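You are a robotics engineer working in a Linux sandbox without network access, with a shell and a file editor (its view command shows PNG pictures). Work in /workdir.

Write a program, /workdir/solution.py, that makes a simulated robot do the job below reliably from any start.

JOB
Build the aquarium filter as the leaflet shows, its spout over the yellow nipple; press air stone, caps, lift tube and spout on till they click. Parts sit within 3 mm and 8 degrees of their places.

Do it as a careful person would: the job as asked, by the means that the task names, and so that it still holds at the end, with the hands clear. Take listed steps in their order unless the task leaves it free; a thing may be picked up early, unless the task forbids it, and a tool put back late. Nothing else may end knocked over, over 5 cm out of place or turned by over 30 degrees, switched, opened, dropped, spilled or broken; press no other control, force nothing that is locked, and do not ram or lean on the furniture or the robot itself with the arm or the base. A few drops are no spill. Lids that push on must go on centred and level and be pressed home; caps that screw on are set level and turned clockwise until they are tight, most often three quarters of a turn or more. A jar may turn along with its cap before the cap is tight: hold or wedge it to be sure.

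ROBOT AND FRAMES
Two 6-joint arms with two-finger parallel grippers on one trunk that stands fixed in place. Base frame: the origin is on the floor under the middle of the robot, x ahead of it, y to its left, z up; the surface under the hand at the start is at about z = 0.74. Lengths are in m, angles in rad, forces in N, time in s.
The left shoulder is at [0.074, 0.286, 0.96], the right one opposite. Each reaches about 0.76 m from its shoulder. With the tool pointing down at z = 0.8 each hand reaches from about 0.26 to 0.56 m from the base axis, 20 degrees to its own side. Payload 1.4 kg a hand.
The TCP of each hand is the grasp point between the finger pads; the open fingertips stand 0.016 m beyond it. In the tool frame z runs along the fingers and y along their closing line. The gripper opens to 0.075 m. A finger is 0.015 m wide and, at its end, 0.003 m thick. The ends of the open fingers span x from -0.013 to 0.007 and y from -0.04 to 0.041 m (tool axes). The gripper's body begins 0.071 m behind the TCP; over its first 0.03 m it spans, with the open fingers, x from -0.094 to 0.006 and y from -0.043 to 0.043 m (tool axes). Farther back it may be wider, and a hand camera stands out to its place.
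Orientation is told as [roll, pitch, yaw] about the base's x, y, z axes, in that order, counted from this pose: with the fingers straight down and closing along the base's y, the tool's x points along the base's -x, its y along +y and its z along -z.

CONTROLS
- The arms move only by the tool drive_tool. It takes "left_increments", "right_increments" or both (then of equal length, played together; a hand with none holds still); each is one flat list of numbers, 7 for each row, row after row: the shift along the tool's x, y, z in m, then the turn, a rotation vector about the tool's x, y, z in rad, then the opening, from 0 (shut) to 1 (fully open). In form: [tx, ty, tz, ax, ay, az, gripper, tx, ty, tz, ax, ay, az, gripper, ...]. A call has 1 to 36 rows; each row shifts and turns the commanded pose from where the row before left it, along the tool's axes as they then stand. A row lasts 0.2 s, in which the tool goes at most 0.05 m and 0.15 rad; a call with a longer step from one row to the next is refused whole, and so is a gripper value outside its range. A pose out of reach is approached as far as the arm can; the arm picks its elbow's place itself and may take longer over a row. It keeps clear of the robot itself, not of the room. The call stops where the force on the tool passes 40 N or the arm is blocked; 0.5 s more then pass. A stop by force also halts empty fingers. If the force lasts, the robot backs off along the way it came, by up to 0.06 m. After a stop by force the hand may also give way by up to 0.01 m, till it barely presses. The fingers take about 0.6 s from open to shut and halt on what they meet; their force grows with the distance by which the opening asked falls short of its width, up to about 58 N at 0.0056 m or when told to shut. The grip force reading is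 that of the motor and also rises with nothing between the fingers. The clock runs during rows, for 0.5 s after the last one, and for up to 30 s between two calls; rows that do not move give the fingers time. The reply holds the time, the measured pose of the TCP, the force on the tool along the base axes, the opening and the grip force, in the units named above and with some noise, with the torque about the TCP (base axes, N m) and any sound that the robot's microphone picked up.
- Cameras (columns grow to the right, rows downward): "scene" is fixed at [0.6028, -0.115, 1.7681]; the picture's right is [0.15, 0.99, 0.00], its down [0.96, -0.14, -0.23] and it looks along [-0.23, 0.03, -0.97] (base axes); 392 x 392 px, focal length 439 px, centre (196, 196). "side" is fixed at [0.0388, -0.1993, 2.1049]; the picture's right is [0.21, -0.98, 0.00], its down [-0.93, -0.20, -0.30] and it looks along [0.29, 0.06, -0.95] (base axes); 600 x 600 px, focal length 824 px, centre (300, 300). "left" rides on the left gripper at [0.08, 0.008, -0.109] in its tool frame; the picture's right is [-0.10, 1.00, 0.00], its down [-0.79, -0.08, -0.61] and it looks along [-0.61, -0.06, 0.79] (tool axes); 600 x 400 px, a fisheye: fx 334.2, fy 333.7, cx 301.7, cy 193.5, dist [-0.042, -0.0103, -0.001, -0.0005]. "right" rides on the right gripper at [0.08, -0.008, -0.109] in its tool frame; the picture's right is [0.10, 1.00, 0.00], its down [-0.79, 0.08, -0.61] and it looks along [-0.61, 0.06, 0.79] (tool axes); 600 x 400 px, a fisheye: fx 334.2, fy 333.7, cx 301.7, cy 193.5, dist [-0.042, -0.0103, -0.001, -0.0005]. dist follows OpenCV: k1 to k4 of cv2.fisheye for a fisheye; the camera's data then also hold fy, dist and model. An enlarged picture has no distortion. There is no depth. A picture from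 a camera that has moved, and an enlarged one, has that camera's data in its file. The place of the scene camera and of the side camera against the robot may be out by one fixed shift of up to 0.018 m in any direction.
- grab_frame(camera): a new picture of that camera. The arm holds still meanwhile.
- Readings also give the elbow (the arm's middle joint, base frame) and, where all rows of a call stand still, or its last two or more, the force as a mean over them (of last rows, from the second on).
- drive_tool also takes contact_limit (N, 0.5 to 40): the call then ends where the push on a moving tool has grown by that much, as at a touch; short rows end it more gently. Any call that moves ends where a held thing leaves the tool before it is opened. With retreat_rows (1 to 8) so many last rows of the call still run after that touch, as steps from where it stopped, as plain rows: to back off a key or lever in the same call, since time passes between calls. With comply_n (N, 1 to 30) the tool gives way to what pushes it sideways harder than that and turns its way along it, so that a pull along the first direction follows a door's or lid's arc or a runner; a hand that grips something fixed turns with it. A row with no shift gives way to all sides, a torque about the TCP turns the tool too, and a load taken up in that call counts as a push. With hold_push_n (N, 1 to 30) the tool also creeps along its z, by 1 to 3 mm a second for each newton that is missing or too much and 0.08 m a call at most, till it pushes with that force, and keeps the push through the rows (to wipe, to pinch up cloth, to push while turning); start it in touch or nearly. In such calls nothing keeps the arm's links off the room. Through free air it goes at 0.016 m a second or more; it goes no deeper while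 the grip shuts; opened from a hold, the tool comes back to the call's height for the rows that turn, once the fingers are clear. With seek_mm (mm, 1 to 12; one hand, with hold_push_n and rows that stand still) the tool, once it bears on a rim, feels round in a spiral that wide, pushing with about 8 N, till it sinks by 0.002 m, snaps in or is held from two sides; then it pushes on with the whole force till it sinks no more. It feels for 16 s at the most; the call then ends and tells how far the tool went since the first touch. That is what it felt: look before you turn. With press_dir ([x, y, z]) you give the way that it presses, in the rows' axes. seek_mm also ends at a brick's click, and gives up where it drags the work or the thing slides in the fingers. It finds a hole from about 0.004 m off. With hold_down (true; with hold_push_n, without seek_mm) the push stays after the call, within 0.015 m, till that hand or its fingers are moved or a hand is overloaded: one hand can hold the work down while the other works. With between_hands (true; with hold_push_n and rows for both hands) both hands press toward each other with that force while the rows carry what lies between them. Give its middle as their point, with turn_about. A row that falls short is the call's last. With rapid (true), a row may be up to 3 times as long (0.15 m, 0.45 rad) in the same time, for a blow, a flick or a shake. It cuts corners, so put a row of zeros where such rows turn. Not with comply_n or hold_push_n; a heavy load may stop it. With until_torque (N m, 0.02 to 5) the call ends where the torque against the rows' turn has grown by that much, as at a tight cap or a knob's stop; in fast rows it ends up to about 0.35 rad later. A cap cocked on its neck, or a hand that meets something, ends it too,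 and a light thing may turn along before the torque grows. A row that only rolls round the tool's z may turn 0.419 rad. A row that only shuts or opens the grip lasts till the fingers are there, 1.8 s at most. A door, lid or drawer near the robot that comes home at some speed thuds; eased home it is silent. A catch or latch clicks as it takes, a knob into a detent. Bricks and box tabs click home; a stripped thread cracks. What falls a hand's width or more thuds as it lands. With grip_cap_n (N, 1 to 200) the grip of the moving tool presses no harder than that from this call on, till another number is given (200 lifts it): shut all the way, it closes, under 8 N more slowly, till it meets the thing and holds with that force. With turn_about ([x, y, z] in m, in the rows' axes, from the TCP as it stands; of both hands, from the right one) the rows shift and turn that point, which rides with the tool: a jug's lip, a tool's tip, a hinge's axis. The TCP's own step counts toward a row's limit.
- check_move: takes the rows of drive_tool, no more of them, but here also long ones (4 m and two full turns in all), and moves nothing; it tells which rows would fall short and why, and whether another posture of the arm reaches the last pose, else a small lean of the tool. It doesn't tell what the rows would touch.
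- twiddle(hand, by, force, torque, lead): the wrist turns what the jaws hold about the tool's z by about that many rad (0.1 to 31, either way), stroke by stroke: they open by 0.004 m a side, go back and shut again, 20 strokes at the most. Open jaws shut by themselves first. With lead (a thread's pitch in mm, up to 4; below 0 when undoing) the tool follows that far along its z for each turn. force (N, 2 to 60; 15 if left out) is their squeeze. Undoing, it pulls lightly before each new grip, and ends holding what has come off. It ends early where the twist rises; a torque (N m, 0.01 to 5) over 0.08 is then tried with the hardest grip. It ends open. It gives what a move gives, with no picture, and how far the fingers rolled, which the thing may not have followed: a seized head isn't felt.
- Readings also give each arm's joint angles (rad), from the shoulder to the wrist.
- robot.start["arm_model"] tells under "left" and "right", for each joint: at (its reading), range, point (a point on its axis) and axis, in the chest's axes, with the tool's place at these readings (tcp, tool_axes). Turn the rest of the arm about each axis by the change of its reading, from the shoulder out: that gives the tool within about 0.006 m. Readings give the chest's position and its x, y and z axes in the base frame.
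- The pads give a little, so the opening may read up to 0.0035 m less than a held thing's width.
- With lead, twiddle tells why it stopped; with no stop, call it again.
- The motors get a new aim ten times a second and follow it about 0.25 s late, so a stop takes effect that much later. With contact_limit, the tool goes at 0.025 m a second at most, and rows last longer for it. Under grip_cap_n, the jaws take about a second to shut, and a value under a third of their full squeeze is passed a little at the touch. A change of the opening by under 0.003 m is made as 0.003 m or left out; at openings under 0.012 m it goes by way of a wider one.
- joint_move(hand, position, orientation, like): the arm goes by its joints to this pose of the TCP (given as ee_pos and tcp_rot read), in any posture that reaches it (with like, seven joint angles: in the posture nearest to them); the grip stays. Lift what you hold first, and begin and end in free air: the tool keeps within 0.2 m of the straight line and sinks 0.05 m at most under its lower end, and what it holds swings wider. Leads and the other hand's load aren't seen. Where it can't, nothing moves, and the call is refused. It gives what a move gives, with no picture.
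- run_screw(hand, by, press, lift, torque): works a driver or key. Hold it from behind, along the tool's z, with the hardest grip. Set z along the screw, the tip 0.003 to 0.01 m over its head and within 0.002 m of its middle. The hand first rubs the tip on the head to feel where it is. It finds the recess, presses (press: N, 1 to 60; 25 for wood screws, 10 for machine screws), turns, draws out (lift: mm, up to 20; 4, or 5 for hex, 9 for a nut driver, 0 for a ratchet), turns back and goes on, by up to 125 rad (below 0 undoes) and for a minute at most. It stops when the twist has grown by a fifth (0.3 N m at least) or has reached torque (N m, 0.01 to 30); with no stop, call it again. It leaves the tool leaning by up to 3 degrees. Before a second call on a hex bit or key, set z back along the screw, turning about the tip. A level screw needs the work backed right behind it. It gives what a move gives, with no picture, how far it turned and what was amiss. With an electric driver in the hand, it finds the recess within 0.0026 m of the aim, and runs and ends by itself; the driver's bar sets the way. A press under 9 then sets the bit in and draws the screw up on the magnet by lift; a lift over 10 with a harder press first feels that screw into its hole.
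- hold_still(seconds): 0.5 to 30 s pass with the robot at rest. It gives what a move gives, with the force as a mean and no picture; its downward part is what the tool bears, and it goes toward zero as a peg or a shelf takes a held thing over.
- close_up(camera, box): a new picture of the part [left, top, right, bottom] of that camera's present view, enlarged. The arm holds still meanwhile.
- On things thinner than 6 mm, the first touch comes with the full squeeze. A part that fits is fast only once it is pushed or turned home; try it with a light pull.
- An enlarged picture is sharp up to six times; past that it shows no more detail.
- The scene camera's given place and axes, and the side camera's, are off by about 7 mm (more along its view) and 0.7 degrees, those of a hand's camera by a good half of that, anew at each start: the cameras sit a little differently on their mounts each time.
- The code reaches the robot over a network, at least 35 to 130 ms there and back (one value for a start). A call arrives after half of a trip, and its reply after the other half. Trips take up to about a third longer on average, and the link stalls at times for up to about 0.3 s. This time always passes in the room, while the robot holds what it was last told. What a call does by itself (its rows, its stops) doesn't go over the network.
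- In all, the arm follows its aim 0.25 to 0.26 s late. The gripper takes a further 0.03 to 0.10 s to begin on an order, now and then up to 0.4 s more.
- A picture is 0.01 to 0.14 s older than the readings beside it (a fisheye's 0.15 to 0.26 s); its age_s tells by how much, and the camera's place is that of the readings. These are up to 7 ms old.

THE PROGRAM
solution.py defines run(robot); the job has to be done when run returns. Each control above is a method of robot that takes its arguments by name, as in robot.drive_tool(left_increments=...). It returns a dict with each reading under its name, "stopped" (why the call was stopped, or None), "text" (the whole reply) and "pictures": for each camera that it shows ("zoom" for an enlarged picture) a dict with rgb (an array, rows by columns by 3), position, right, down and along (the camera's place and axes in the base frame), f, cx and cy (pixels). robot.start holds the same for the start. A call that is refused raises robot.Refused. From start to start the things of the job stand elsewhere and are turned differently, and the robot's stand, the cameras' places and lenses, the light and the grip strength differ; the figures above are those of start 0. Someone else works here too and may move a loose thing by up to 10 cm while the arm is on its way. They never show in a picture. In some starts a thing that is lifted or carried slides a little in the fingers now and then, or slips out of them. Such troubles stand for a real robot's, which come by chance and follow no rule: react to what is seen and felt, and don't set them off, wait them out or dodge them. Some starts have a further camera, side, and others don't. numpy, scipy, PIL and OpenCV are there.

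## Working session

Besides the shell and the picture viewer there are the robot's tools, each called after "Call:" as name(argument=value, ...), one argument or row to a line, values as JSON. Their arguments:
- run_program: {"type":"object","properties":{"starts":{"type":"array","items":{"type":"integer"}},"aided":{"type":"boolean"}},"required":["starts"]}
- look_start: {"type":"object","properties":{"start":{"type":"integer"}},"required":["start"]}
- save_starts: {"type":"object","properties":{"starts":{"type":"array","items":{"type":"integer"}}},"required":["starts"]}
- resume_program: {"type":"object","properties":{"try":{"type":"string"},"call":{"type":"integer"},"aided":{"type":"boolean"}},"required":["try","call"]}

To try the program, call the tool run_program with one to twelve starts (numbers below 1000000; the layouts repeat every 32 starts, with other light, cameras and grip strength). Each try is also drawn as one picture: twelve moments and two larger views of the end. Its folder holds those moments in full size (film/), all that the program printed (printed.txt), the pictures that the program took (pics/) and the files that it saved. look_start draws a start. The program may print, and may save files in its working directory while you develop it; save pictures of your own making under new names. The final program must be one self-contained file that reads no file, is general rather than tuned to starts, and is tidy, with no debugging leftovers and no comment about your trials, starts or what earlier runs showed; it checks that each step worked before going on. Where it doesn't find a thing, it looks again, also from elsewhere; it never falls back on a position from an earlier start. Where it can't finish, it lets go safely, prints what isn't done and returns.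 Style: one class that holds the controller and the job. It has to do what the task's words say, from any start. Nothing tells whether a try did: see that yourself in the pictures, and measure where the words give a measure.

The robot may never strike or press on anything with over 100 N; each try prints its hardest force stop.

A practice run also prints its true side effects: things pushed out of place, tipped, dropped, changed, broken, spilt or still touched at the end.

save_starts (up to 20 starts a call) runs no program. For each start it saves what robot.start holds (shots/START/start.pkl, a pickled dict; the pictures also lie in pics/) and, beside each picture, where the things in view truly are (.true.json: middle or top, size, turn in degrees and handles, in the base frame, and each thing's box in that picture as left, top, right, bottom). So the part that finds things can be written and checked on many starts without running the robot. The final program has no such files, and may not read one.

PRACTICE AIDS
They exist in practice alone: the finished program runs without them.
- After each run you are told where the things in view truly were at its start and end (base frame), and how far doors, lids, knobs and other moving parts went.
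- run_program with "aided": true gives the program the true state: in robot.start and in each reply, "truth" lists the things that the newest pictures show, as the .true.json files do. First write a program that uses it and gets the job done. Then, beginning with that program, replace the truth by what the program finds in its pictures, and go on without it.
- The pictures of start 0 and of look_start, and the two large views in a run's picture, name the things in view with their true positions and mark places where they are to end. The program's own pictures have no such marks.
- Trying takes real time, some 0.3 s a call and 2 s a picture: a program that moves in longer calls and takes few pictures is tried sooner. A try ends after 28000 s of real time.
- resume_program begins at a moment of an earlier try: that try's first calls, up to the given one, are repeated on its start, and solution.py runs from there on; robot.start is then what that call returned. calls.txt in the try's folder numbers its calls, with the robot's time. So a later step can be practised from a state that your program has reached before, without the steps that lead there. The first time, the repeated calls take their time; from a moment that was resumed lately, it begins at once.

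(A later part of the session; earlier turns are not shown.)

```bash
cd /workdir && cat src/30_parts.py src/35_job.py
```

```text
# ---------------------------------------------------------------- the parts

GREEN, BLUE, BLACK, YELLOW, CREAM, SKY, WHITE, CLEAR, GREY = range(9)
POST_SPACING, POST_TOP, PLATE_TOP = 60 * MM, 139 * MM, 21.3 * MM


def lathe(colour, profile, pose=np.eye(4), core=(0, 0)):
    """A turned body from its (radius, height) profile in mm; a core spreads it into a slab."""
    return Record(colour=colour, profile=np.array(profile) * MM, pose=pose,
                  core=np.array(core) * MM)


def bead(colour, radius, height):
    return lathe(colour, [(10.6, 0), (radius - 2, 0), (radius, 2), (radius, height - 2),
                          (radius - 2, height), (10.6, height), (8.6, height - 2), (8.6, 2)])


def post(side):
    return lathe(GREY, [(0, 21.3), (8, 21.3), (8, 134.3), (5.2, 139), (0, 139)],
                 shift(0, side * POST_SPACING, 0))


# Each part stands as it is built in, with its origin at its foot; nipple and nozzle point to -x.
SHAPES = {
    'base': [lathe(BLACK, [(0, 0), (24, 0), (25, 1), (25, 20.3), (24, 21.3), (0, 21.3)],
                   core=(15, 70)),
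             post(1), post(-1),
             lathe(BLACK, [(0, 21.3), (10.5, 21.3), (10.5, 31.9), (9.1, 33.3), (2.1, 33.3),
                           (2.1, 42.4), (0, 42.4)]),
             lathe(YELLOW, [(0, 21.3), (7, 21.3), (7, 25.3), (3, 25.3), (3, 36), (1.8, 37.2),
                            (0, 37.2)], shift(-30 * MM, 0, 0))],
    'air stone': [lathe(WHITE, [(3.3, 0), (7, 0), (7, 10.5), (2.3, 10.5), (2.3, 1)]),
                  lathe(SKY, [(0, 10.5), (7.1, 10.5), (7.1, 26.7), (5.3, 28.5), (0, 28.5)])],
    'cup': [lathe(GREEN, [(8.6, 0), (28, 0), (28, 35.5), (25, 35.5), (25, 4), (8.6, 4)])],
    'ring': [bead(CREAM, 23, 25)],
    'lid': [lathe(GREEN, [(8.6, 0), (24, 0), (24, 6), (28, 6), (28, 13.5), (8.6, 13.5)])],
    'black sponge': [bead(BLACK, 28, 35)],
    'blue sponge': [bead(BLUE, 28, 25)],
    'cap': [lathe(BLACK, [(8.3, 0), (13.2, 0), (13.2, 11.2), (11, 16.7), (0, 16.7), (0, 13),
                          (8.3, 13)])],
    'lift tube': [lathe(GREEN, [(12.3, 0), (16.8, 0), (16.8, 11.8), (10.8, 11.8), (10.8, 1.5)]),
                  lathe(CLEAR, [(11.5, 11.8), (12.5, 11.8), (12.5, 145), (11.5, 145)])],
    'spout': [lathe(GREEN, [(14.4, 0), (16.2, 0), (16.2, 34.2), (10.8, 42), (0, 42), (0, 14),
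                            (12.9, 14), (12.9, 1.5)]),
              lathe(GREEN, [(8, 10), (10.4, 10), (10.4, 35.8), (8, 35.8)],
                    frame(ry(-np.pi / 2), (0, 0, 26 * MM)))],
}


def round_about(body, radius, step):
    """Directions round a lathe body, about a step apart, and the centre that each starts from."""
    count = int(min(max(2 * np.pi * radius / step, 8), 120))
    angles = (np.arange(count) + 0.5) * 2 * np.pi / count
    ways = np.column_stack([np.cos(angles), np.sin(angles)])
    centres = np.sign(ways) * body.core
    if body.core.any():
        for way in np.array([(1, 0), (-1, 0), (0, 1), (0, -1)]):
            along = way[::-1] * body.core
            spread = np.linspace(-1, 1, int(min(max(2 * norm(along) / step, 2), 60)))[:, None]
            ways = np.vstack([ways, way + 0 * spread])
            centres = np.vstack([centres, way * body.core + spread * along])
    return ways, centres


def surface(shape, step):
    """Points all over a shape."""
    points = []
    for body in shape:
        for a, b in zip(body.profile, np.roll(body.profile, -1, 0)):
            for radius, z in np.linspace(a, b, int(norm(b - a) / step) + 1, endpoint=False):
                ways, centres = round_about(body, radius, step)
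                ring = np.column_stack([centres + radius * ways, np.full(len(ways), z)])
                points.append(moved(body.pose, ring))
    return np.vstack(points)


def lathe_hides(body, points, eye):
    """Which of the points a lathe body hides from the eye, all in the body's frame."""
    ray = eye - points
    if body.core.any():
        high = np.append(body.core + 0.85 * body.profile[:, 0].max(), body.profile[:, 1].max() - MM)
        a, b = (high * (-1, -1, 0) - points) / ray, (high - points) / ray
        return np.maximum(np.minimum(a, b).max(1), 0) < np.maximum(a, b).min(1)
    radius, z = body.profile.T
    grow, rise = (np.roll(body.profile, -1, 0) - body.profile).T
    climb = np.where(abs(ray[:, 2:]) < 1e-7, 1e-7, ray[:, 2:])
    t0, t1 = (z - points[:, 2:]) / climb, np.where(abs(rise) < 1e-6, 1e-6, rise) / climb
    x0, y0 = points[:, :1] + t0 * ray[:, :1], points[:, 1:2] + t0 * ray[:, 1:2]
    x1, y1 = t1 * ray[:, :1], t1 * ray[:, 1:2]
    a = x1 * x1 + y1 * y1 - grow * grow + 1e-18
    b = x0 * x1 + y0 * y1 - radius * grow
    square = b * b - a * (x0 * x0 + y0 * y0 - radius * radius)
    root = np.sqrt(np.maximum(square, 0))
    hit = np.zeros(square.shape, bool)
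    for s in ((-b - root) / a, (-b + root) / a):
        hit |= (square > 0) & (abs(s - 0.5) <= 0.5) & (abs(t0 + s * t1 - 0.5) < 0.5)
    return hit.any(1)


def shape_hides(shape, pose, points, eye):
    hidden = np.zeros(len(points), bool)
    for body in shape:
        back = inverse(pose @ body.pose)
        local, origin = moved(back, points), moved(back, eye)
        low, high = body.profile.min(0), body.profile.max(0)
        middle = (low[1] + high[1]) / 2 * UP - origin
        ahead = (local - origin) @ middle / norm(local - origin, axis=1)
        size = np.hypot(high[0] + norm(body.core), (high[1] - low[1]) / 2)
        near = ~hidden & (middle @ middle - ahead ** 2 < size ** 2)
        if near.any():
            hidden[near] = lathe_hides(body, local[near], origin)
    return hidden


EDGE_POINT = np.dtype([('at', float, 3), ('along', float, 3), ('out', float, 3),
                       ('outline', bool), ('colour', int)])


def edge_points(body, centres, ways, radius, z, along, normal, outline):
    edges = np.zeros(len(ways), EDGE_POINT)
    edges['at'][:, :2], edges['at'][:, 2] = centres + radius * ways, z
    edges['out'][:, :2], edges['out'][:, 2] = normal[0] * ways, normal[1]
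    edges['along'], edges['outline'], edges['colour'] = along, outline, body.colour
    return edges


def lathe_edges(body, eye, step):
    """The rims and the flanks of a lathe body that face the eye."""
    eye = moved(inverse(body.pose), eye)
    sides = np.roll(body.profile, -1, 0) - body.profile
    normals = sides[:, ::-1] * (1, -1) / norm(sides, axis=1)[:, None]
    found = []
    for i, (radius, z) in enumerate(body.profile):
        before, after = normals[i - 1], normals[i]
        if radius > 0:
            ways, centres = round_about(body, radius, step)
            outward = ((eye[:2] - centres) * ways).sum(1) - radius
            first, second = (n[0] * outward + n[1] * (eye[2] - z) > 0 for n in (before, after))
            keep = first | second if sides[i - 1] @ after > 0 else first & second
            along = ways[keep] @ np.array([[0, 1, 0], [-1, 0, 0]])
            found.append(edge_points(body, centres[keep], ways[keep], radius, z, along,
                                     (before + after) / norm(before + after),
                                     (first != second)[keep]))
        count = int(min(norm(sides[i]) / step + 0.6, 50))
        if after[0] > 0.1 and count and not body.core.any():
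            graze = (radius - after[1] / after[0] * (eye[2] - z)) / (norm(eye[:2]) + 1e-9)
            line = body.profile[i] + np.outer((np.arange(count) + 0.5) / count, sides[i])
            for sign in (1, -1) if abs(graze) < 1 else ():
                way = rz(np.arctan2(eye[1], eye[0]) + sign * np.arccos(graze))[:2, 0]
                found.append(edge_points(body, 0, np.tile(way, (count, 1)), line[:, :1], line[:, 1],
                                         np.append(-after[1] * way, after[0]), after, True))
    return moved_edges(body.pose, np.concatenate(found, dtype=EDGE_POINT))


def moved_edges(pose, edges):
    edges = edges.copy()
    edges['at'] = moved(pose, edges['at'])
    for field in ('along', 'out'):
        edges[field] = edges[field] @ pose[:3, :3].T
    return edges


def shape_edges(shape, eye, step):
    """The edges of a shape that it does not hide itself, in its own frame."""
    edges = np.concatenate([lathe_edges(body, eye, step) for body in shape], dtype=EDGE_POINT)
    edges = edges[~shape_hides(shape, np.eye(4), edges['at'] + 0.2 * MM * edges['out'], eye)]
    across = np.cross(edges['at'] - eye, edges['along'])
    sign = np.where((across * edges['out']).sum(1) < 0, -1, 1)
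    edges['out'] = across * (sign / (norm(across, axis=1) + 1e-12))[:, None]
    return edges


# ---------------------------------------------------------------- the leaflet's steps

def step_of(count, seat, entry, holds, squeeze, clicks=False):
    """In mm: the height of the part's foot when seated and when it first meets what it goes
    on, and the (height, width) pairs at which it can be held."""
    return Record(count=count, seat=seat * MM, entry=entry * MM, holds=np.array(holds) * MM,
                  squeeze=squeeze, clicks=clicks)


STEPS = {
    'air stone': step_of(1, 33.3, 42.4, [(20, 14)], 30, clicks=True),
    'cup': step_of(2, 21.3, 139, [(26, 56)], 20),
    'ring': step_of(2, 25.3, 139, [(17, 46)], 20),
    'lid': step_of(2, 50.8, 139, [(10, 56)], 20),
    'black sponge': step_of(2, 64.3, 139, [(23, 56)], 12),
    'blue sponge': step_of(2, 99.3, 139, [(15, 56)], 12),
    'cap': step_of(2, 126, 139, [(8.5, 26.4)], 30, clicks=True),
    'lift tube': step_of(1, 21.3, 61.8, [(128, 25), (100, 25), (65, 25), (30, 25)], 40,
                         clicks=True),
    'spout': step_of(1, 152.3, 166.3, [(26, 32.4)], 40, clicks=True),
}
SKIN = {kind: surface(shape, 6 * MM) for kind, shape in SHAPES.items()}
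HEIGHT = {kind: skin[:, 2].max() for kind, skin in SKIN.items()}

# The room that the leaflet's stand takes behind the filter's base.
LEAFLET = np.array([(x, y, z) for x, z in ((0.157, 0), (0.311, 0.267), (0.325, 0.267), (0.325, 0))
                    for y in (-0.21, 0.21)])
SPINS = np.array([frame(rz(angle)) for angle in np.radians(np.arange(0, 360, 15))])
HOVER = 0.045
GRIP_DEPTHS = {0: 0.0, 6: 0.15, 10: 0.4, 12.5: 0.8}


def grips_of(kind):
    """The ways to hold a part: the tool's pose in the part's frame, the width and a cost.

    A round part may be spun about its axis in any of them; the spout's nozzle fixes the spin.
    """
    holds = [(shift(0, 0, height), width, 0.5 * i)
             for i, (height, width) in enumerate(STEPS[kind].holds)]
    if kind == 'spout':
        middle, width, _ = holds[0]
        holds = [(middle @ frame(rz(angle)), width, 0) for angle in (0, 0.5, -0.5, np.pi)]
        holds += [(middle @ frame(rz(angle), (-9.8 * MM, 0, 0)), 52 * MM, 0.3)
                  for angle in (np.pi / 2, -np.pi / 2)]
    ways = [(hold @ frame(ry(tilt) @ FINGERS_DOWN), width, cost) for hold, width, cost in holds
            for tilt in np.radians(np.arange(-145, 146, 10))]
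    if kind in ('air stone', 'spout'):
        ends = frame(rx(np.pi / 2), (0, 0, HEIGHT[kind] / 2))
        ways += [(spin @ ends, HEIGHT[kind], 1) for spin in SPINS[:None if kind == 'spout' else 1]]
    return [grip_of(kind, pose @ shift(0, 0, -depth * MM), width, cost + extra)
            for pose, width, cost in ways for depth, extra in GRIP_DEPTHS.items()]


def grip_of(kind, pose, width, cost=0.0):
    gape = min(width + 18 * MM, WIDEST)
    return Record(poses=pose[None] if kind == 'spout' else SPINS @ pose, width=width, cost=cost,
                  gape=gape, corners=np.vstack(gripper_corners(gape)))


def hand_room(hand, q, tool, opening, world):
    """The least distance of a hand and its forearm from the obstacles, up to 3 cm."""
    local = moved(inverse(tool), world.points)
    near = (abs(local - (0.005, 0, -0.092)) - world.pads[:, None] < (0.13, 0.09, 0.14)).all(1)
    gaps = np.minimum(finger_distance(opening, local[near]), body_distance(local[near]))
    room = (gaps - world.pads[near]).min(initial=0.03)
    joints = chain(hand, q)[2]
    tall = world.points[:, 2] + world.pads > joints[2:5, 2].min() - 0.08
    for a, b in zip(joints[2:4], joints[3:5]):
        gaps = segment_distance(a, b, world.points[tall]) - world.pads[tall] - 0.05
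        room = gaps.min(initial=room)
    return room


def part_room(kind, pose, world):
    """The least distance of the cylinder round a part from the obstacles."""
    local = moved(inverse(pose), world.points)
    aside = norm(local[:, :2], axis=1) - norm(SKIN[kind][:, :2], axis=1).max()
    beyond = abs(local[:, 2] - HEIGHT[kind] / 2) - HEIGHT[kind] / 2
    return (np.maximum(aside, beyond) - world.pads).min()


def free_height(tool, corners):
    """How far the lowest of a tool's corners is above the table; for one pose or for many."""
    return (tool[..., 2, :3] @ corners.T).min(-1) + tool[..., 2, 3] - TABLE


def strain(q):
    """How awkward a posture is; infinite where the arm cannot take it."""
    room = joint_room(q)
    return 0.06 / room + 0.15 * q[4] ** 2 + 0.08 * q[5] ** 2 if room > 0.03 else np.inf


def rests_of(kind):
    """The ways in which a part can rest, each with the number of its turns worth telling apart."""
    turns = {'base': 48, 'spout': 24}.get(kind, 1)
    ways = [(np.eye(3), turns)]
    if kind in ('air stone', 'cup', 'lid', 'cap', 'spout'):
        ways.append((ry(np.pi), turns))
    if kind == 'spout':
        ways += [(ry(np.pi / 2) @ rz(side * (np.pi / 2 + 0.175)), 24) for side in (1, -1)]
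    elif kind == 'lift tube':
        ways.append((ry(np.pi / 2 + 0.032), 90))
    elif kind not in ('base', 'lid'):
        ways.append((ry(np.pi / 2), 16))
    return [(frame(turn, (TABLE - (SKIN[kind] @ turn[2]).min()) * UP
                   - (1, 1, 0) * turn[:, 2] * HEIGHT[kind] / 2), count) for turn, count in ways]


def rest_poses(kind, place):
    """The poses in which a part may be put down at a place, to be taken anew."""
    return [frame(rz(angle), place * (1, 1, 0)) @ rest for rest, count in RESTS[kind]
            if abs(rest[2, 2]) < 0.5 or rest[2, 2] > 0 and kind not in ('air stone', 'lift tube')
            for angle in np.arange(min(count, 8)) * np.pi / 4]


GRIPS = {kind: grips_of(kind) for kind in STEPS}
RESTS = {kind: rests_of(kind) for kind in SHAPES}


# Where a hand looks from: x, y (to its own side), height, heading, forward tilt and side lean.
SURVEY = [(0.28, 0.24, 0.28, -0.2, -0.1, 0.0), (0.46, 0.30, 0.25, -0.4, 0.5, 0.3),
          (0.48, 0.32, 0.20, -1.7, 0.1, 0.4), (0.40, 0.18, 0.24, -1.3, 0.4, -0.1),
          (0.38, 0.08, 0.23, 0.7, 0.1, -0.2), (0.30, 0.04, 0.24, -0.4, 0.3, 0.0),
          (0.28, 0.20, 0.14, -0.3, 0.6, -0.2)]
```

```bash
cd /workdir && cat src/40_vision.py src/50_estimate.py src/55_look.py
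```

```text
# ---------------------------------------------------------------- pictures

# Each colour's range of log(green / red), log(blue / green) and brightness, with the table as
# white, and how softly each of the three ends.
PALETTE = np.float32([
    [(0.28, -0.62, -9.0), (9.0, -0.09, 9.0), (0.14, 0.07, 1.0)],
    [(0.30, 0.35, -9.0), (9.0, 9.0, 9.0), (0.15, 0.10, 1.0)],
    [(-0.14, -0.20, -9.0), (0.38, 0.24, 0.45), (0.10, 0.08, 0.25)],
    [(-0.35, -9.0, 0.25), (-0.05, -0.70, 9.0), (0.06, 0.30, 0.10)],
    [(-0.12, -0.28, 0.30), (0.00, -0.025, 9.0), (0.04, 0.03, 0.20)],
    [(0.15, 0.10, 0.30), (1.10, 0.36, 9.0), (0.12, 0.08, 0.15)],
    [(-0.08, -0.07, 0.40), (0.10, 0.07, 9.0), (0.06, 0.05, 0.20)],
    [(0.09, -0.20, 0.42), (0.40, -0.015, 9.0), (0.06, 0.04, 0.20)],
    [(-0.05, -0.08, -9.0), (0.50, 0.22, 0.60), (0.08, 0.06, 0.25)]])
GOOD_MATCH = 0.4
CELL = 3 * MM
GROUND = np.stack(np.broadcast_arrays(np.arange(0.15, 0.9, CELL)[:, None],
                                      np.arange(-0.62, 0.62, CELL), TABLE), -1)


def make_view(picture):
    u, _, v = np.linalg.svd(np.column_stack([picture['right'], picture['down'], picture['along']]))
    return Record(rgb=np.float32(picture['rgb']), pose=frame(u @ v, picture['position']),
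                  focal=np.array([picture['f'], picture.get('fy', picture['f'])], float),
                  centre=np.array([picture['cx'], picture['cy']]) - 0.5, lens=picture.get('dist'))


def bent(lens, angle):
    s = angle * angle
    return angle * (1 + s * (lens[0] + s * (lens[1] + s * (lens[2] + s * lens[3]))))


def project(view, points):
    """Pixels of points that are given in the camera's frame."""
    if view.lens is None:
        return points[..., :2] / np.maximum(points[..., 2:], MM) * view.focal + view.centre
    radius = norm(points[..., :2], axis=-1, keepdims=True) + 1e-12
    angle = np.minimum(np.arctan2(radius, points[..., 2:]), 1.5)
    return points[..., :2] * bent(view.lens, angle) / radius * view.focal + view.centre


def pixels_of(view, points):
    return project(view, moved(inverse(view.pose), points))


def ground_point(view, pixels, height):
    """Where the rays of pixels come down to a height over the table."""
    flat = (pixels - view.centre) / view.focal
    radius = norm(flat, axis=-1, keepdims=True) + 1e-12
    angles = np.linspace(0, 1.5, 200)
    angle = (np.arctan(radius) if view.lens is None
             else np.interp(radius, bent(view.lens, angles), angles))
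    ray = np.concatenate([flat / radius * np.sin(angle), np.cos(angle)], -1) @ view.pose[:3, :3].T
    drop = np.minimum(ray[..., 2:], -0.01)
    return view.pose[:3, 3] + ray * (TABLE + height - view.pose[2, 3]) / drop


def in_picture(view, pixels, margin=4):
    size = np.array(view.rgb.shape[1::-1])
    return ((pixels > margin) & (pixels < size - 1 - margin)).all(-1)


def sample(image, pixels):
    return cv2.remap(image, np.float32(pixels), None, cv2.INTER_LINEAR,
                     borderMode=cv2.BORDER_REPLICATE)


def edge_lines(view, seen, edges):
    """Pixels and outward normals of edge points, for their part's pose in the camera's frame."""
    points = moved(seen, edges['at'])
    pixels = project(view, points)
    along, out = (project(view, points + 1e-4 * edges[field] @ seen[:3, :3].T) - pixels
                  for field in ('along', 'out'))
    normals = along[:, ::-1] * (1, -1) / (norm(along, axis=1)[:, None] + 1e-12)
    return pixels, normals * np.where((normals * out).sum(1) < 0, -1, 1)[:, None]


def cross_sections(image, pixels, normals, reach):
    """The colours along each normal, from -reach to reach pixels."""
    lines = pixels[:, None] + np.arange(-reach, reach + 1.0)[:, None] * normals[:, None]
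    aside = (normals[:, ::-1] * (1.2, -1.2))[:, None]
    return (sample(image, lines - aside) + sample(image, lines) + sample(image, lines + aside)) / 3


def table_colour(view):
    """The commonest pale colour where the table should be."""
    pixels = pixels_of(view, GROUND[40:160:2, 90:-90:2])
    colours = sample(view.rgb, pixels)[in_picture(view, pixels)] + 1
    pale = colours[colours.min(1) > 0.68 * colours.max(1)]
    pale = pale[pale.mean(1) > 0.65 * np.percentile(pale.mean(1), 90)]
    return np.median(pale, 0) - 1


def colour_traits(rgb):
    soft = cv2.GaussianBlur(rgb, (0, 0), 0.9)
    red, green, blue = cv2.split(soft + 0.1)
    return cv2.merge([np.log(green / red), np.log(blue / green), soft.max(2)])


def likeness(traits, colours):
    """How well traits suit colours, from 0 to 1."""
    low, high, soft = np.moveaxis(PALETTE[colours], -2, 0)
    inside = np.minimum(traits - low, high - traits) / soft
    least = np.minimum(np.minimum(inside[..., 0], inside[..., 1]), inside[..., 2])
    return np.clip(least + 0.5, 0, 1)


def outline_scores(view, poses, edges, gap, most=90):
    """How well the picture shows the outline at each of the poses, to within the gap."""
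    edges = edges[edges['outline']]
    edges = edges[::len(edges) // most + 1]
    seen = np.float32(inverse(view.pose) @ poses)
    inner, outer = (project(view, np.float32(edges['at'] + side * gap * edges['out'])
                            @ seen[:, :3, :3].transpose(0, 2, 1) + seen[:, None, :3, 3])
                    for side in (-1, 1))
    contrast = np.minimum(norm(sample(view.rgb, inner) - sample(view.rgb, outer), axis=2) / 0.3, 1)
    within, beyond = (likeness(sample(view.traits, pixels), edges['colour'])
                      for pixels in (inner, outer))
    return ((0.1 + 0.9 * within) * contrast * (1 - 0.6 * beyond)).mean(1)


def nearest_edges(view, edges, pixels, normals, width):
    """For each edge point: how far off the picture's edge is, how clear, and its colour's fit."""
    reach = int(2 * width + 3)
    colours = cross_sections(view.rgb, pixels, normals, reach)
    change = norm(gaussian_filter1d(colours, 0.9, axis=1, order=1, mode='nearest'), axis=2)
    before, here, after = change[:, :-2], change[:, 1:-1], change[:, 2:]
    peak = (here > before) & (here >= after)
    offset = np.arange(1 - reach, reach) + np.where(
        peak, (before - after) / (2 * (before - 2 * here + after) - 1e-9), 0)
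    grain = 0.012 + 0.02 * colours[:, 1:-1].mean(2)
    clear = peak * (here ** 2 / (here ** 2 + grain ** 2)) ** 2 * np.exp(-(offset / width) ** 2 / 2)
    inner = pixels[:, None] + (offset[..., None] - 2.2) * normals[:, None]
    suits = likeness(sample(view.traits, inner), edges['colour'][:, None])
    best = np.arange(len(edges)), (clear * (0.25 + suits)).argmax(1)
    return offset[best], clear[best], suits[best]


def fit_edges(view, pose, edges, hold, doubt):
    """Moves a part's pose, on a tether, till its edges lie on the picture's.

    The fit tells what the edges alone say: gain @ twist = want, for a twist of the pose 'seen'.
    """
    start = seen = inverse(view.pose) @ pose
    scale = view.focal[0] / norm(moved(seen, edges['at'].mean(0)))
    fine = max(1.0, 0.25 * MM * scale)
    for width in [*np.geomspace(max(doubt * scale, 1.5 * fine), fine, 7), fine, fine]:
        pixels, normals = edge_lines(view, seen, edges)
        offset, clear, suits = nearest_edges(view, edges, pixels, normals, width)
        nearby = project(view, moved(seen, edges['at'] + 1e-5 * np.eye(3)[:, None]))
        pull = ((nearby - pixels) * normals).sum(2).T / 1e-5
        slope = np.column_stack([pull, np.cross(edges['at'], pull), edges['outline']])
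        weight = clear * (0.3 + 0.7 * suits) * np.where(edges['outline'], 1, 0.4) / width ** 2
        normal, right = slope.T @ (weight[:, None] * slope), slope.T @ (weight * offset)
        halo = normal[:6, 6] / (normal[6, 6] + 0.3 ** -2)
        normal, right = normal[:6, :6] - np.outer(halo, normal[6, :6]), right[:6] - halo * right[6]
        step = np.linalg.solve(normal + hold, right - hold @ untwist(inverse(start) @ seen))
        seen = seen @ twist(step)
    floor = np.linalg.inv(tether(np.eye(4), [0.1 * MM + 0.1 / scale] * 3 + [0.002] * 3,
                                 edges['at'].mean(0)))
    soften = np.linalg.inv(np.eye(6) + normal @ floor)
    gain = np.linalg.cholesky(soften @ normal + 1e-3 * np.eye(6)).T
    want = np.linalg.solve(gain.T, soften @ (right - normal @ step))
    return Record(pose=view.pose @ seen, seen=seen, gain=gain, want=want, clear=clear, suits=suits,
                  match=(clear * (0.3 + 0.7 * suits))[edges['outline']].mean())


class FilterBuilder:
    """The controller and the job."""

    def __init__(self, robot):
        self.robot = robot
        self.values, self.priors, self.sightings = np.zeros(0), [], []
        self.factor = None
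        self.errors = {
            camera: self.unknown(np.diag((ARM_SPREAD if camera in SIDE else CAMERA_SPREAD) ** -2))
            for camera in {*robot.start['pictures'], *SIDE}}
        self.fixed_cameras = sorted(set(self.errors) - set(SIDE))
        self.arms = {hand: Record(aim=read_joints(robot.start, hand), order=WIDEST, slack=None,
                                  lag=np.array([FRICTION_LAG, -FRICTION_LAG])) for hand in SIDE}
        self.cameras = {}
        self.things = []
        self.base = self.leaflet = None
        self.clicks = 0
        self.note(robot.start)

    # ------------------------------------------------------------ the estimate

    def unknown(self, weight):
        """Adds unknowns that are expected to be zero with this weight; returns their index."""
        self.priors.append(weight)
        self.values = np.append(self.values, np.zeros(len(weight)))
        return np.arange(len(self.values) - len(weight), len(self.values))

    def arm_mount(self, hand):
        return shift(*ROOT[hand]) @ twist(self.values[self.errors[hand][:6]]) @ shift(*-ROOT[hand])

    def stance(self, hand):
        """What decides an arm's true pose just now."""
        arm = self.arms[hand]
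        if arm.slack is None:
            arm.slack = self.unknown(np.eye(6) / 0.0012 ** 2)
        causes = np.hstack([np.eye(6), np.diag(weight_torques(hand, arm.q)),
                            np.diag(np.tanh((arm.aim - arm.q) / 0.002)), np.eye(6)])
        return Record(hand=hand, q=arm.q, causes=causes, values=None,
                      index=np.append(self.errors[hand][:24], arm.slack))

    def true_tool(self, stance):
        """The tool's true pose in a stance, and how it moves with each unknown."""
        if stance.values is not self.values:
            q = stance.q + stance.causes @ self.values[stance.index[6:]]
            tool, axes, points = chain(stance.hand, q)
            mount = self.arm_mount(stance.hand)
            joints = adjoint(mount) @ np.hstack([np.cross(points, axes), axes]).T
            stance.slope = np.hstack([adjoint(shift(*ROOT[stance.hand])), joints @ stance.causes])
            stance.pose, stance.values = mount @ tool, self.values
        return stance.pose, stance.slope

    def locate(self, link, stance):
        """The pose of a camera or a part that stands in the room or rides on a hand."""
        pose = link.pose @ twist(self.values[link.index])
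        if stance is None:
            return pose, adjoint(pose), link.index
        tool, slope = self.true_tool(stance)
        return (tool @ pose, np.hstack([slope, adjoint(tool @ pose)]),
                np.append(stance.index, link.index))

    def misfit(self, sighting):
        camera, camera_slope, camera_index = self.locate(*sighting.camera)
        part, part_slope, part_index = self.locate(*sighting.part)
        fit = sighting.fit
        miss = fit.want - fit.gain @ untwist(inverse(camera @ fit.seen) @ part)
        slope = fit.gain @ adjoint(inverse(part)) @ np.hstack([part_slope, -camera_slope])
        return miss, slope, np.append(part_index, camera_index)

    def solve(self, tolerances=(300, 40, 15)):
        """Brings all unknowns into line with all sightings, discounting those that disagree."""
        for tolerance in tolerances:
            normal = block_diag(*self.priors)
            right = -normal @ self.values
            for sighting in self.sightings:
                miss, slope, index = self.misfit(sighting)
                weight = 1 / (1 + miss @ miss / tolerance)
                np.add.at(normal, np.ix_(index, index), weight * slope.T @ slope)
                np.add.at(right, index, weight * slope.T @ miss)
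            self.factor = cho_factor(normal)
            self.values = self.values + cho_solve(self.factor, right)

    def tool(self, hand):
        return self.true_tool(self.stance(hand))[0]

    def anchor(self, thing):
        return thing.link, thing.hand and self.stance(thing.hand)

    def pose(self, thing):
        return self.locate(*self.anchor(thing))[0]

    def expect(self, thing, pose, spread, hand=None):
        """From now on the thing is near this pose; in a hand, the spread is in the tool's axes."""
        if hand:
            pose = inverse(self.tool(hand)) @ pose
        weight = tether(pose, spread, np.zeros(3) if hand else None)
        thing.link, thing.hand = Record(pose=pose, index=self.unknown(weight)), hand

    def add_thing(self, kind, pose):
        thing = Record(kind=kind, built=False)
        self.lay(thing, pose)
        self.things.append(thing)
        return thing

    def add_leaflet(self):
        corners = moved(self.pose(self.base), LEAFLET)
        face = np.linspace(np.linspace(*corners[:2], 30), np.linspace(*corners[2:4], 30), 40)
        foot = np.linspace(corners[:2], corners[6:], 20)
        self.leaflet = Record(planes=hull_planes(corners) - (0, 0, 0, 3 * MM),
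                              points=np.vstack([*face, *foot]))

    def lay(self, thing, pose):
        tilt = 0.002 if abs(pose[2, 2]) > 0.9 else 0.03
        self.expect(thing, pose, (0.02, 0.02, 0.2 * MM + 0.02 * tilt, tilt, tilt, 0.1))

    def others(self, thing):
        return [other for other in self.things if other is not thing]

    def held(self, hand):
        return next((thing for thing in self.things if thing.hand == hand), None)

    # ------------------------------------------------------------ looking

    def picture(self, camera, points=None):
        """A new view; it is enlarged round the points, if any are given. None if it misses them."""
        if camera in SIDE:
            self.arms[camera].slack = None
        if points is None:
            return self.prepared(camera, self.robot.grab_frame(camera=camera)['pictures'][camera])
        whole = self.cameras[camera]
        pose = self.locate(whole.link, self.stance(camera) if camera in SIDE else None)[0]
        pixels = project(whole, moved(inverse(pose), points))
        pixels = pixels[in_picture(whole, pixels, 0)]
        if len(pixels) < 0.3 * len(points):
            return None
        size = np.array(whole.rgb.shape[1::-1])
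        span = int(max(1.1 * np.ptp(pixels, axis=0).max() + 16, size[0] / 6))
        if span > 0.9 * size[1]:
            return self.picture(camera)
        corner = np.clip((pixels.min(0) + pixels.max(0) - span) / 2, 0, size - span).astype(int)
        reply = self.robot.close_up(camera=camera, box=np.append(corner, corner + span).tolist())
        return self.prepared(camera, reply['pictures']['zoom'])

    def mosaic(self, camera):
        """A fixed camera's view of the table, pieced together from enlarged pictures."""
        whole = self.picture(camera)
        pixels = pixels_of(whole, GROUND[::8, ::8].reshape(-1, 3))
        pixels = pixels[in_picture(whole, pixels, 0)]
        zoom = np.clip(1350 * norm(whole.pose[:3, 3] - GROUND.mean((0, 1))) / whole.focal[0], 1, 4)
        size = np.array(whole.rgb.shape[1::-1])
        span = int(size.min() / zoom)
        low = np.minimum(pixels.min(0), size - span).astype(int)
        high = np.maximum(pixels.max(0).astype(int), low + span)
        focal, centre = whole.focal[0] * zoom, (whole.centre + 0.5 - low) * zoom - 0.5
        rgb = np.zeros((*((high - low) * zoom).astype(int)[::-1], 3), np.float32)
        steps = [np.linspace(a, b - span, int(np.ceil((b - a - 6) / (span - 6)))).astype(int)
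                 for a, b in zip(low, high)]
        for corner in itertools.product(*steps):
            box = np.append(corner, np.add(corner, span)).tolist()
            tile = make_view(self.robot.close_up(camera=camera, box=box)['pictures']['zoom'])
            scale = focal / tile.focal
            cv2.warpAffine(tile.rgb, np.column_stack([np.diag(scale), centre - scale * tile.centre]),
                           rgb.shape[1::-1], rgb, cv2.INTER_LINEAR, cv2.BORDER_TRANSPARENT)
        right, down, along, position = tile.pose[:3].T
        return self.prepared(camera, dict(rgb=rgb, right=right, down=down, along=along, f=focal,
                                          position=position, cx=centre[0] + 0.5, cy=centre[1] + 0.5))

    def prepared(self, camera, picture):
        """A picture as a view: tied into the estimate, and with the table's colour as white."""
        view = make_view(picture)
        view.stance = self.stance(camera) if camera in SIDE else None
        mount = inverse(forward(camera, view.stance.q)) @ view.pose if view.stance else view.pose
        view.link = Record(pose=mount, index=self.errors[camera][-6:])
        self.aim_view(view)
        view.screens = [planes @ view.pose for hand in SIDE
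                        for planes in self.arm_hulls(hand, hand == camera)]
        first = self.cameras.setdefault(camera, view)
        if first is view:
            view.white = table_colour(view)
        view.rgb /= first.white
        view.traits = colour_traits(view.rgb)
        return view

    def aim_view(self, view):
        view.pose = self.locate(view.link, view.stance)[0]

    def arm_hulls(self, hand, own):
        """The convex bodies by which an arm hides things from its own camera or from another."""
        arm, tool = self.arms[hand], self.tool(hand)
        pieces = [moved(tool, corners) for corners in gripper_corners(arm.opening)]
        if own:
            return [hull_planes(corners) - (0, 0, 0, 1.5 * MM) for corners in pieces[:7]]
        joints = chain(hand, arm.q)[2]
        cube = np.array(list(itertools.product((-0.035, 0.035), repeat=3)))
        pieces += [np.vstack([a + cube, b + cube]) for a, b in zip(joints[1:4], joints[2:5])]
        return [hull_planes(corners) - (0, 0, 0, 2 * MM) for corners in pieces]

    def in_sight(self, view, points, own=None):
        """Which points the view shows, past the robot, the leaflet and the other things."""
        local, eye = moved(inverse(view.pose), points), view.pose[:3, 3]
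        seen = in_picture(view, project(view, local)) & (local[:, 2] > 0.45 * norm(local, axis=1))
        if not seen.any():
            return seen
        for planes in view.screens:
            seen &= ~hull_hides(planes, local, np.zeros(3))
        if self.leaflet:
            seen &= ~hull_hides(self.leaflet.planes, points, eye)
        for thing in self.others(own):
            seen[seen] = ~shape_hides(SHAPES[thing.kind], self.pose(thing), points[seen], eye)
        return seen

    def edges_of(self, view, kind, pose, pixels=4):
        eye = moved(inverse(pose), view.pose[:3, 3])
        return shape_edges(SHAPES[kind], eye, pixels * norm(eye) / view.focal[0])

    def visible_edges(self, view, thing, pose):
        """A thing's edges that are in sight, and what share of its outline they make."""
        edges = self.edges_of(view, thing.kind, pose)
        seen = self.in_sight(view, moved(pose, edges['at'] + 0.3 * MM * edges['out']), thing)
        shown = seen[edges['outline']]
        return edges[seen], shown.mean() if shown.sum() >= 10 else 0.0

    def fit(self, view, thing, pose, reach):
        """Fits a thing to the view near a pose; None if too little of it is in sight."""
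        edges, share = self.visible_edges(view, thing, pose)
        if not share:
            return None
        if reach > 3 * MM:
            step = max(1.5 * MM, reach / 8)
            poses = nudged(pose, view.pose[:3, :2].T, reach, step)
            pose = poses[outline_scores(view, poses, edges, step).argmax()]
        hold = tether(pose, [1.5 * MM + reach / 3] * 3 + [0.04] * 3, moved(pose, edges['at'].mean(0)))
        fit = fit_edges(view, pose, edges, hold, 1.5 * MM)
        fit.share = share
        return fit

    def record(self, view, thing, fit):
        self.sightings.append(Record(camera=(view.link, view.stance), part=self.anchor(thing),
                                     fit=fit))

    def observe(self, view, things, reach=0.0):
        """Measures the things in a view and updates the estimate; returns their fits."""
        self.sightings = [old for old in self.sightings if old.camera[0] is not view.link]
        fits = [self.fit(view, thing, self.pose(thing), reach) for thing in things]
        for thing, fit in zip(things, fits):
            if fit and fit.match > GOOD_MATCH:
                self.record(view, thing, fit)
        self.solve((1e5, 1e4, 1e3, 100, 30, 15) if reach > 5 * MM else (300, 40, 15))
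        self.aim_view(view)
        return fits

    def register(self, view):
        """Ties in a view whose camera may still be some degrees and centimetres off."""
        guess = view.pose
        edges = np.concatenate([moved_edges(self.pose(thing), self.visible_edges(
            view, thing, self.pose(thing))[0]) for thing in self.things], dtype=EDGE_POINT)
        if edges['outline'].sum() < 30:
            return
        for reach, step, gap in ((0.16, 0.02, 6 * MM), (0.02, 0.007, 3 * MM)):
            pans = np.arange(-reach, reach + step / 2, step)
            turns = np.array([twist([0, 0, *turn]) for turn in itertools.product(
                (-step, 0, step), pans, pans, np.arange(-2, 3) * 2 * step)])
            scores = outline_scores(view, guess @ turns @ inverse(guess), edges, gap, 160)
            edges = moved_edges(guess @ turns[scores.argmax()] @ inverse(guess), edges)
            view.turn = turns[scores.argmax()] @ getattr(view, 'turn', np.eye(4))
        view.pose = guess @ inverse(view.turn)
        self.observe(view, self.things, 10 * MM)
        self.observe(view, self.things)
```

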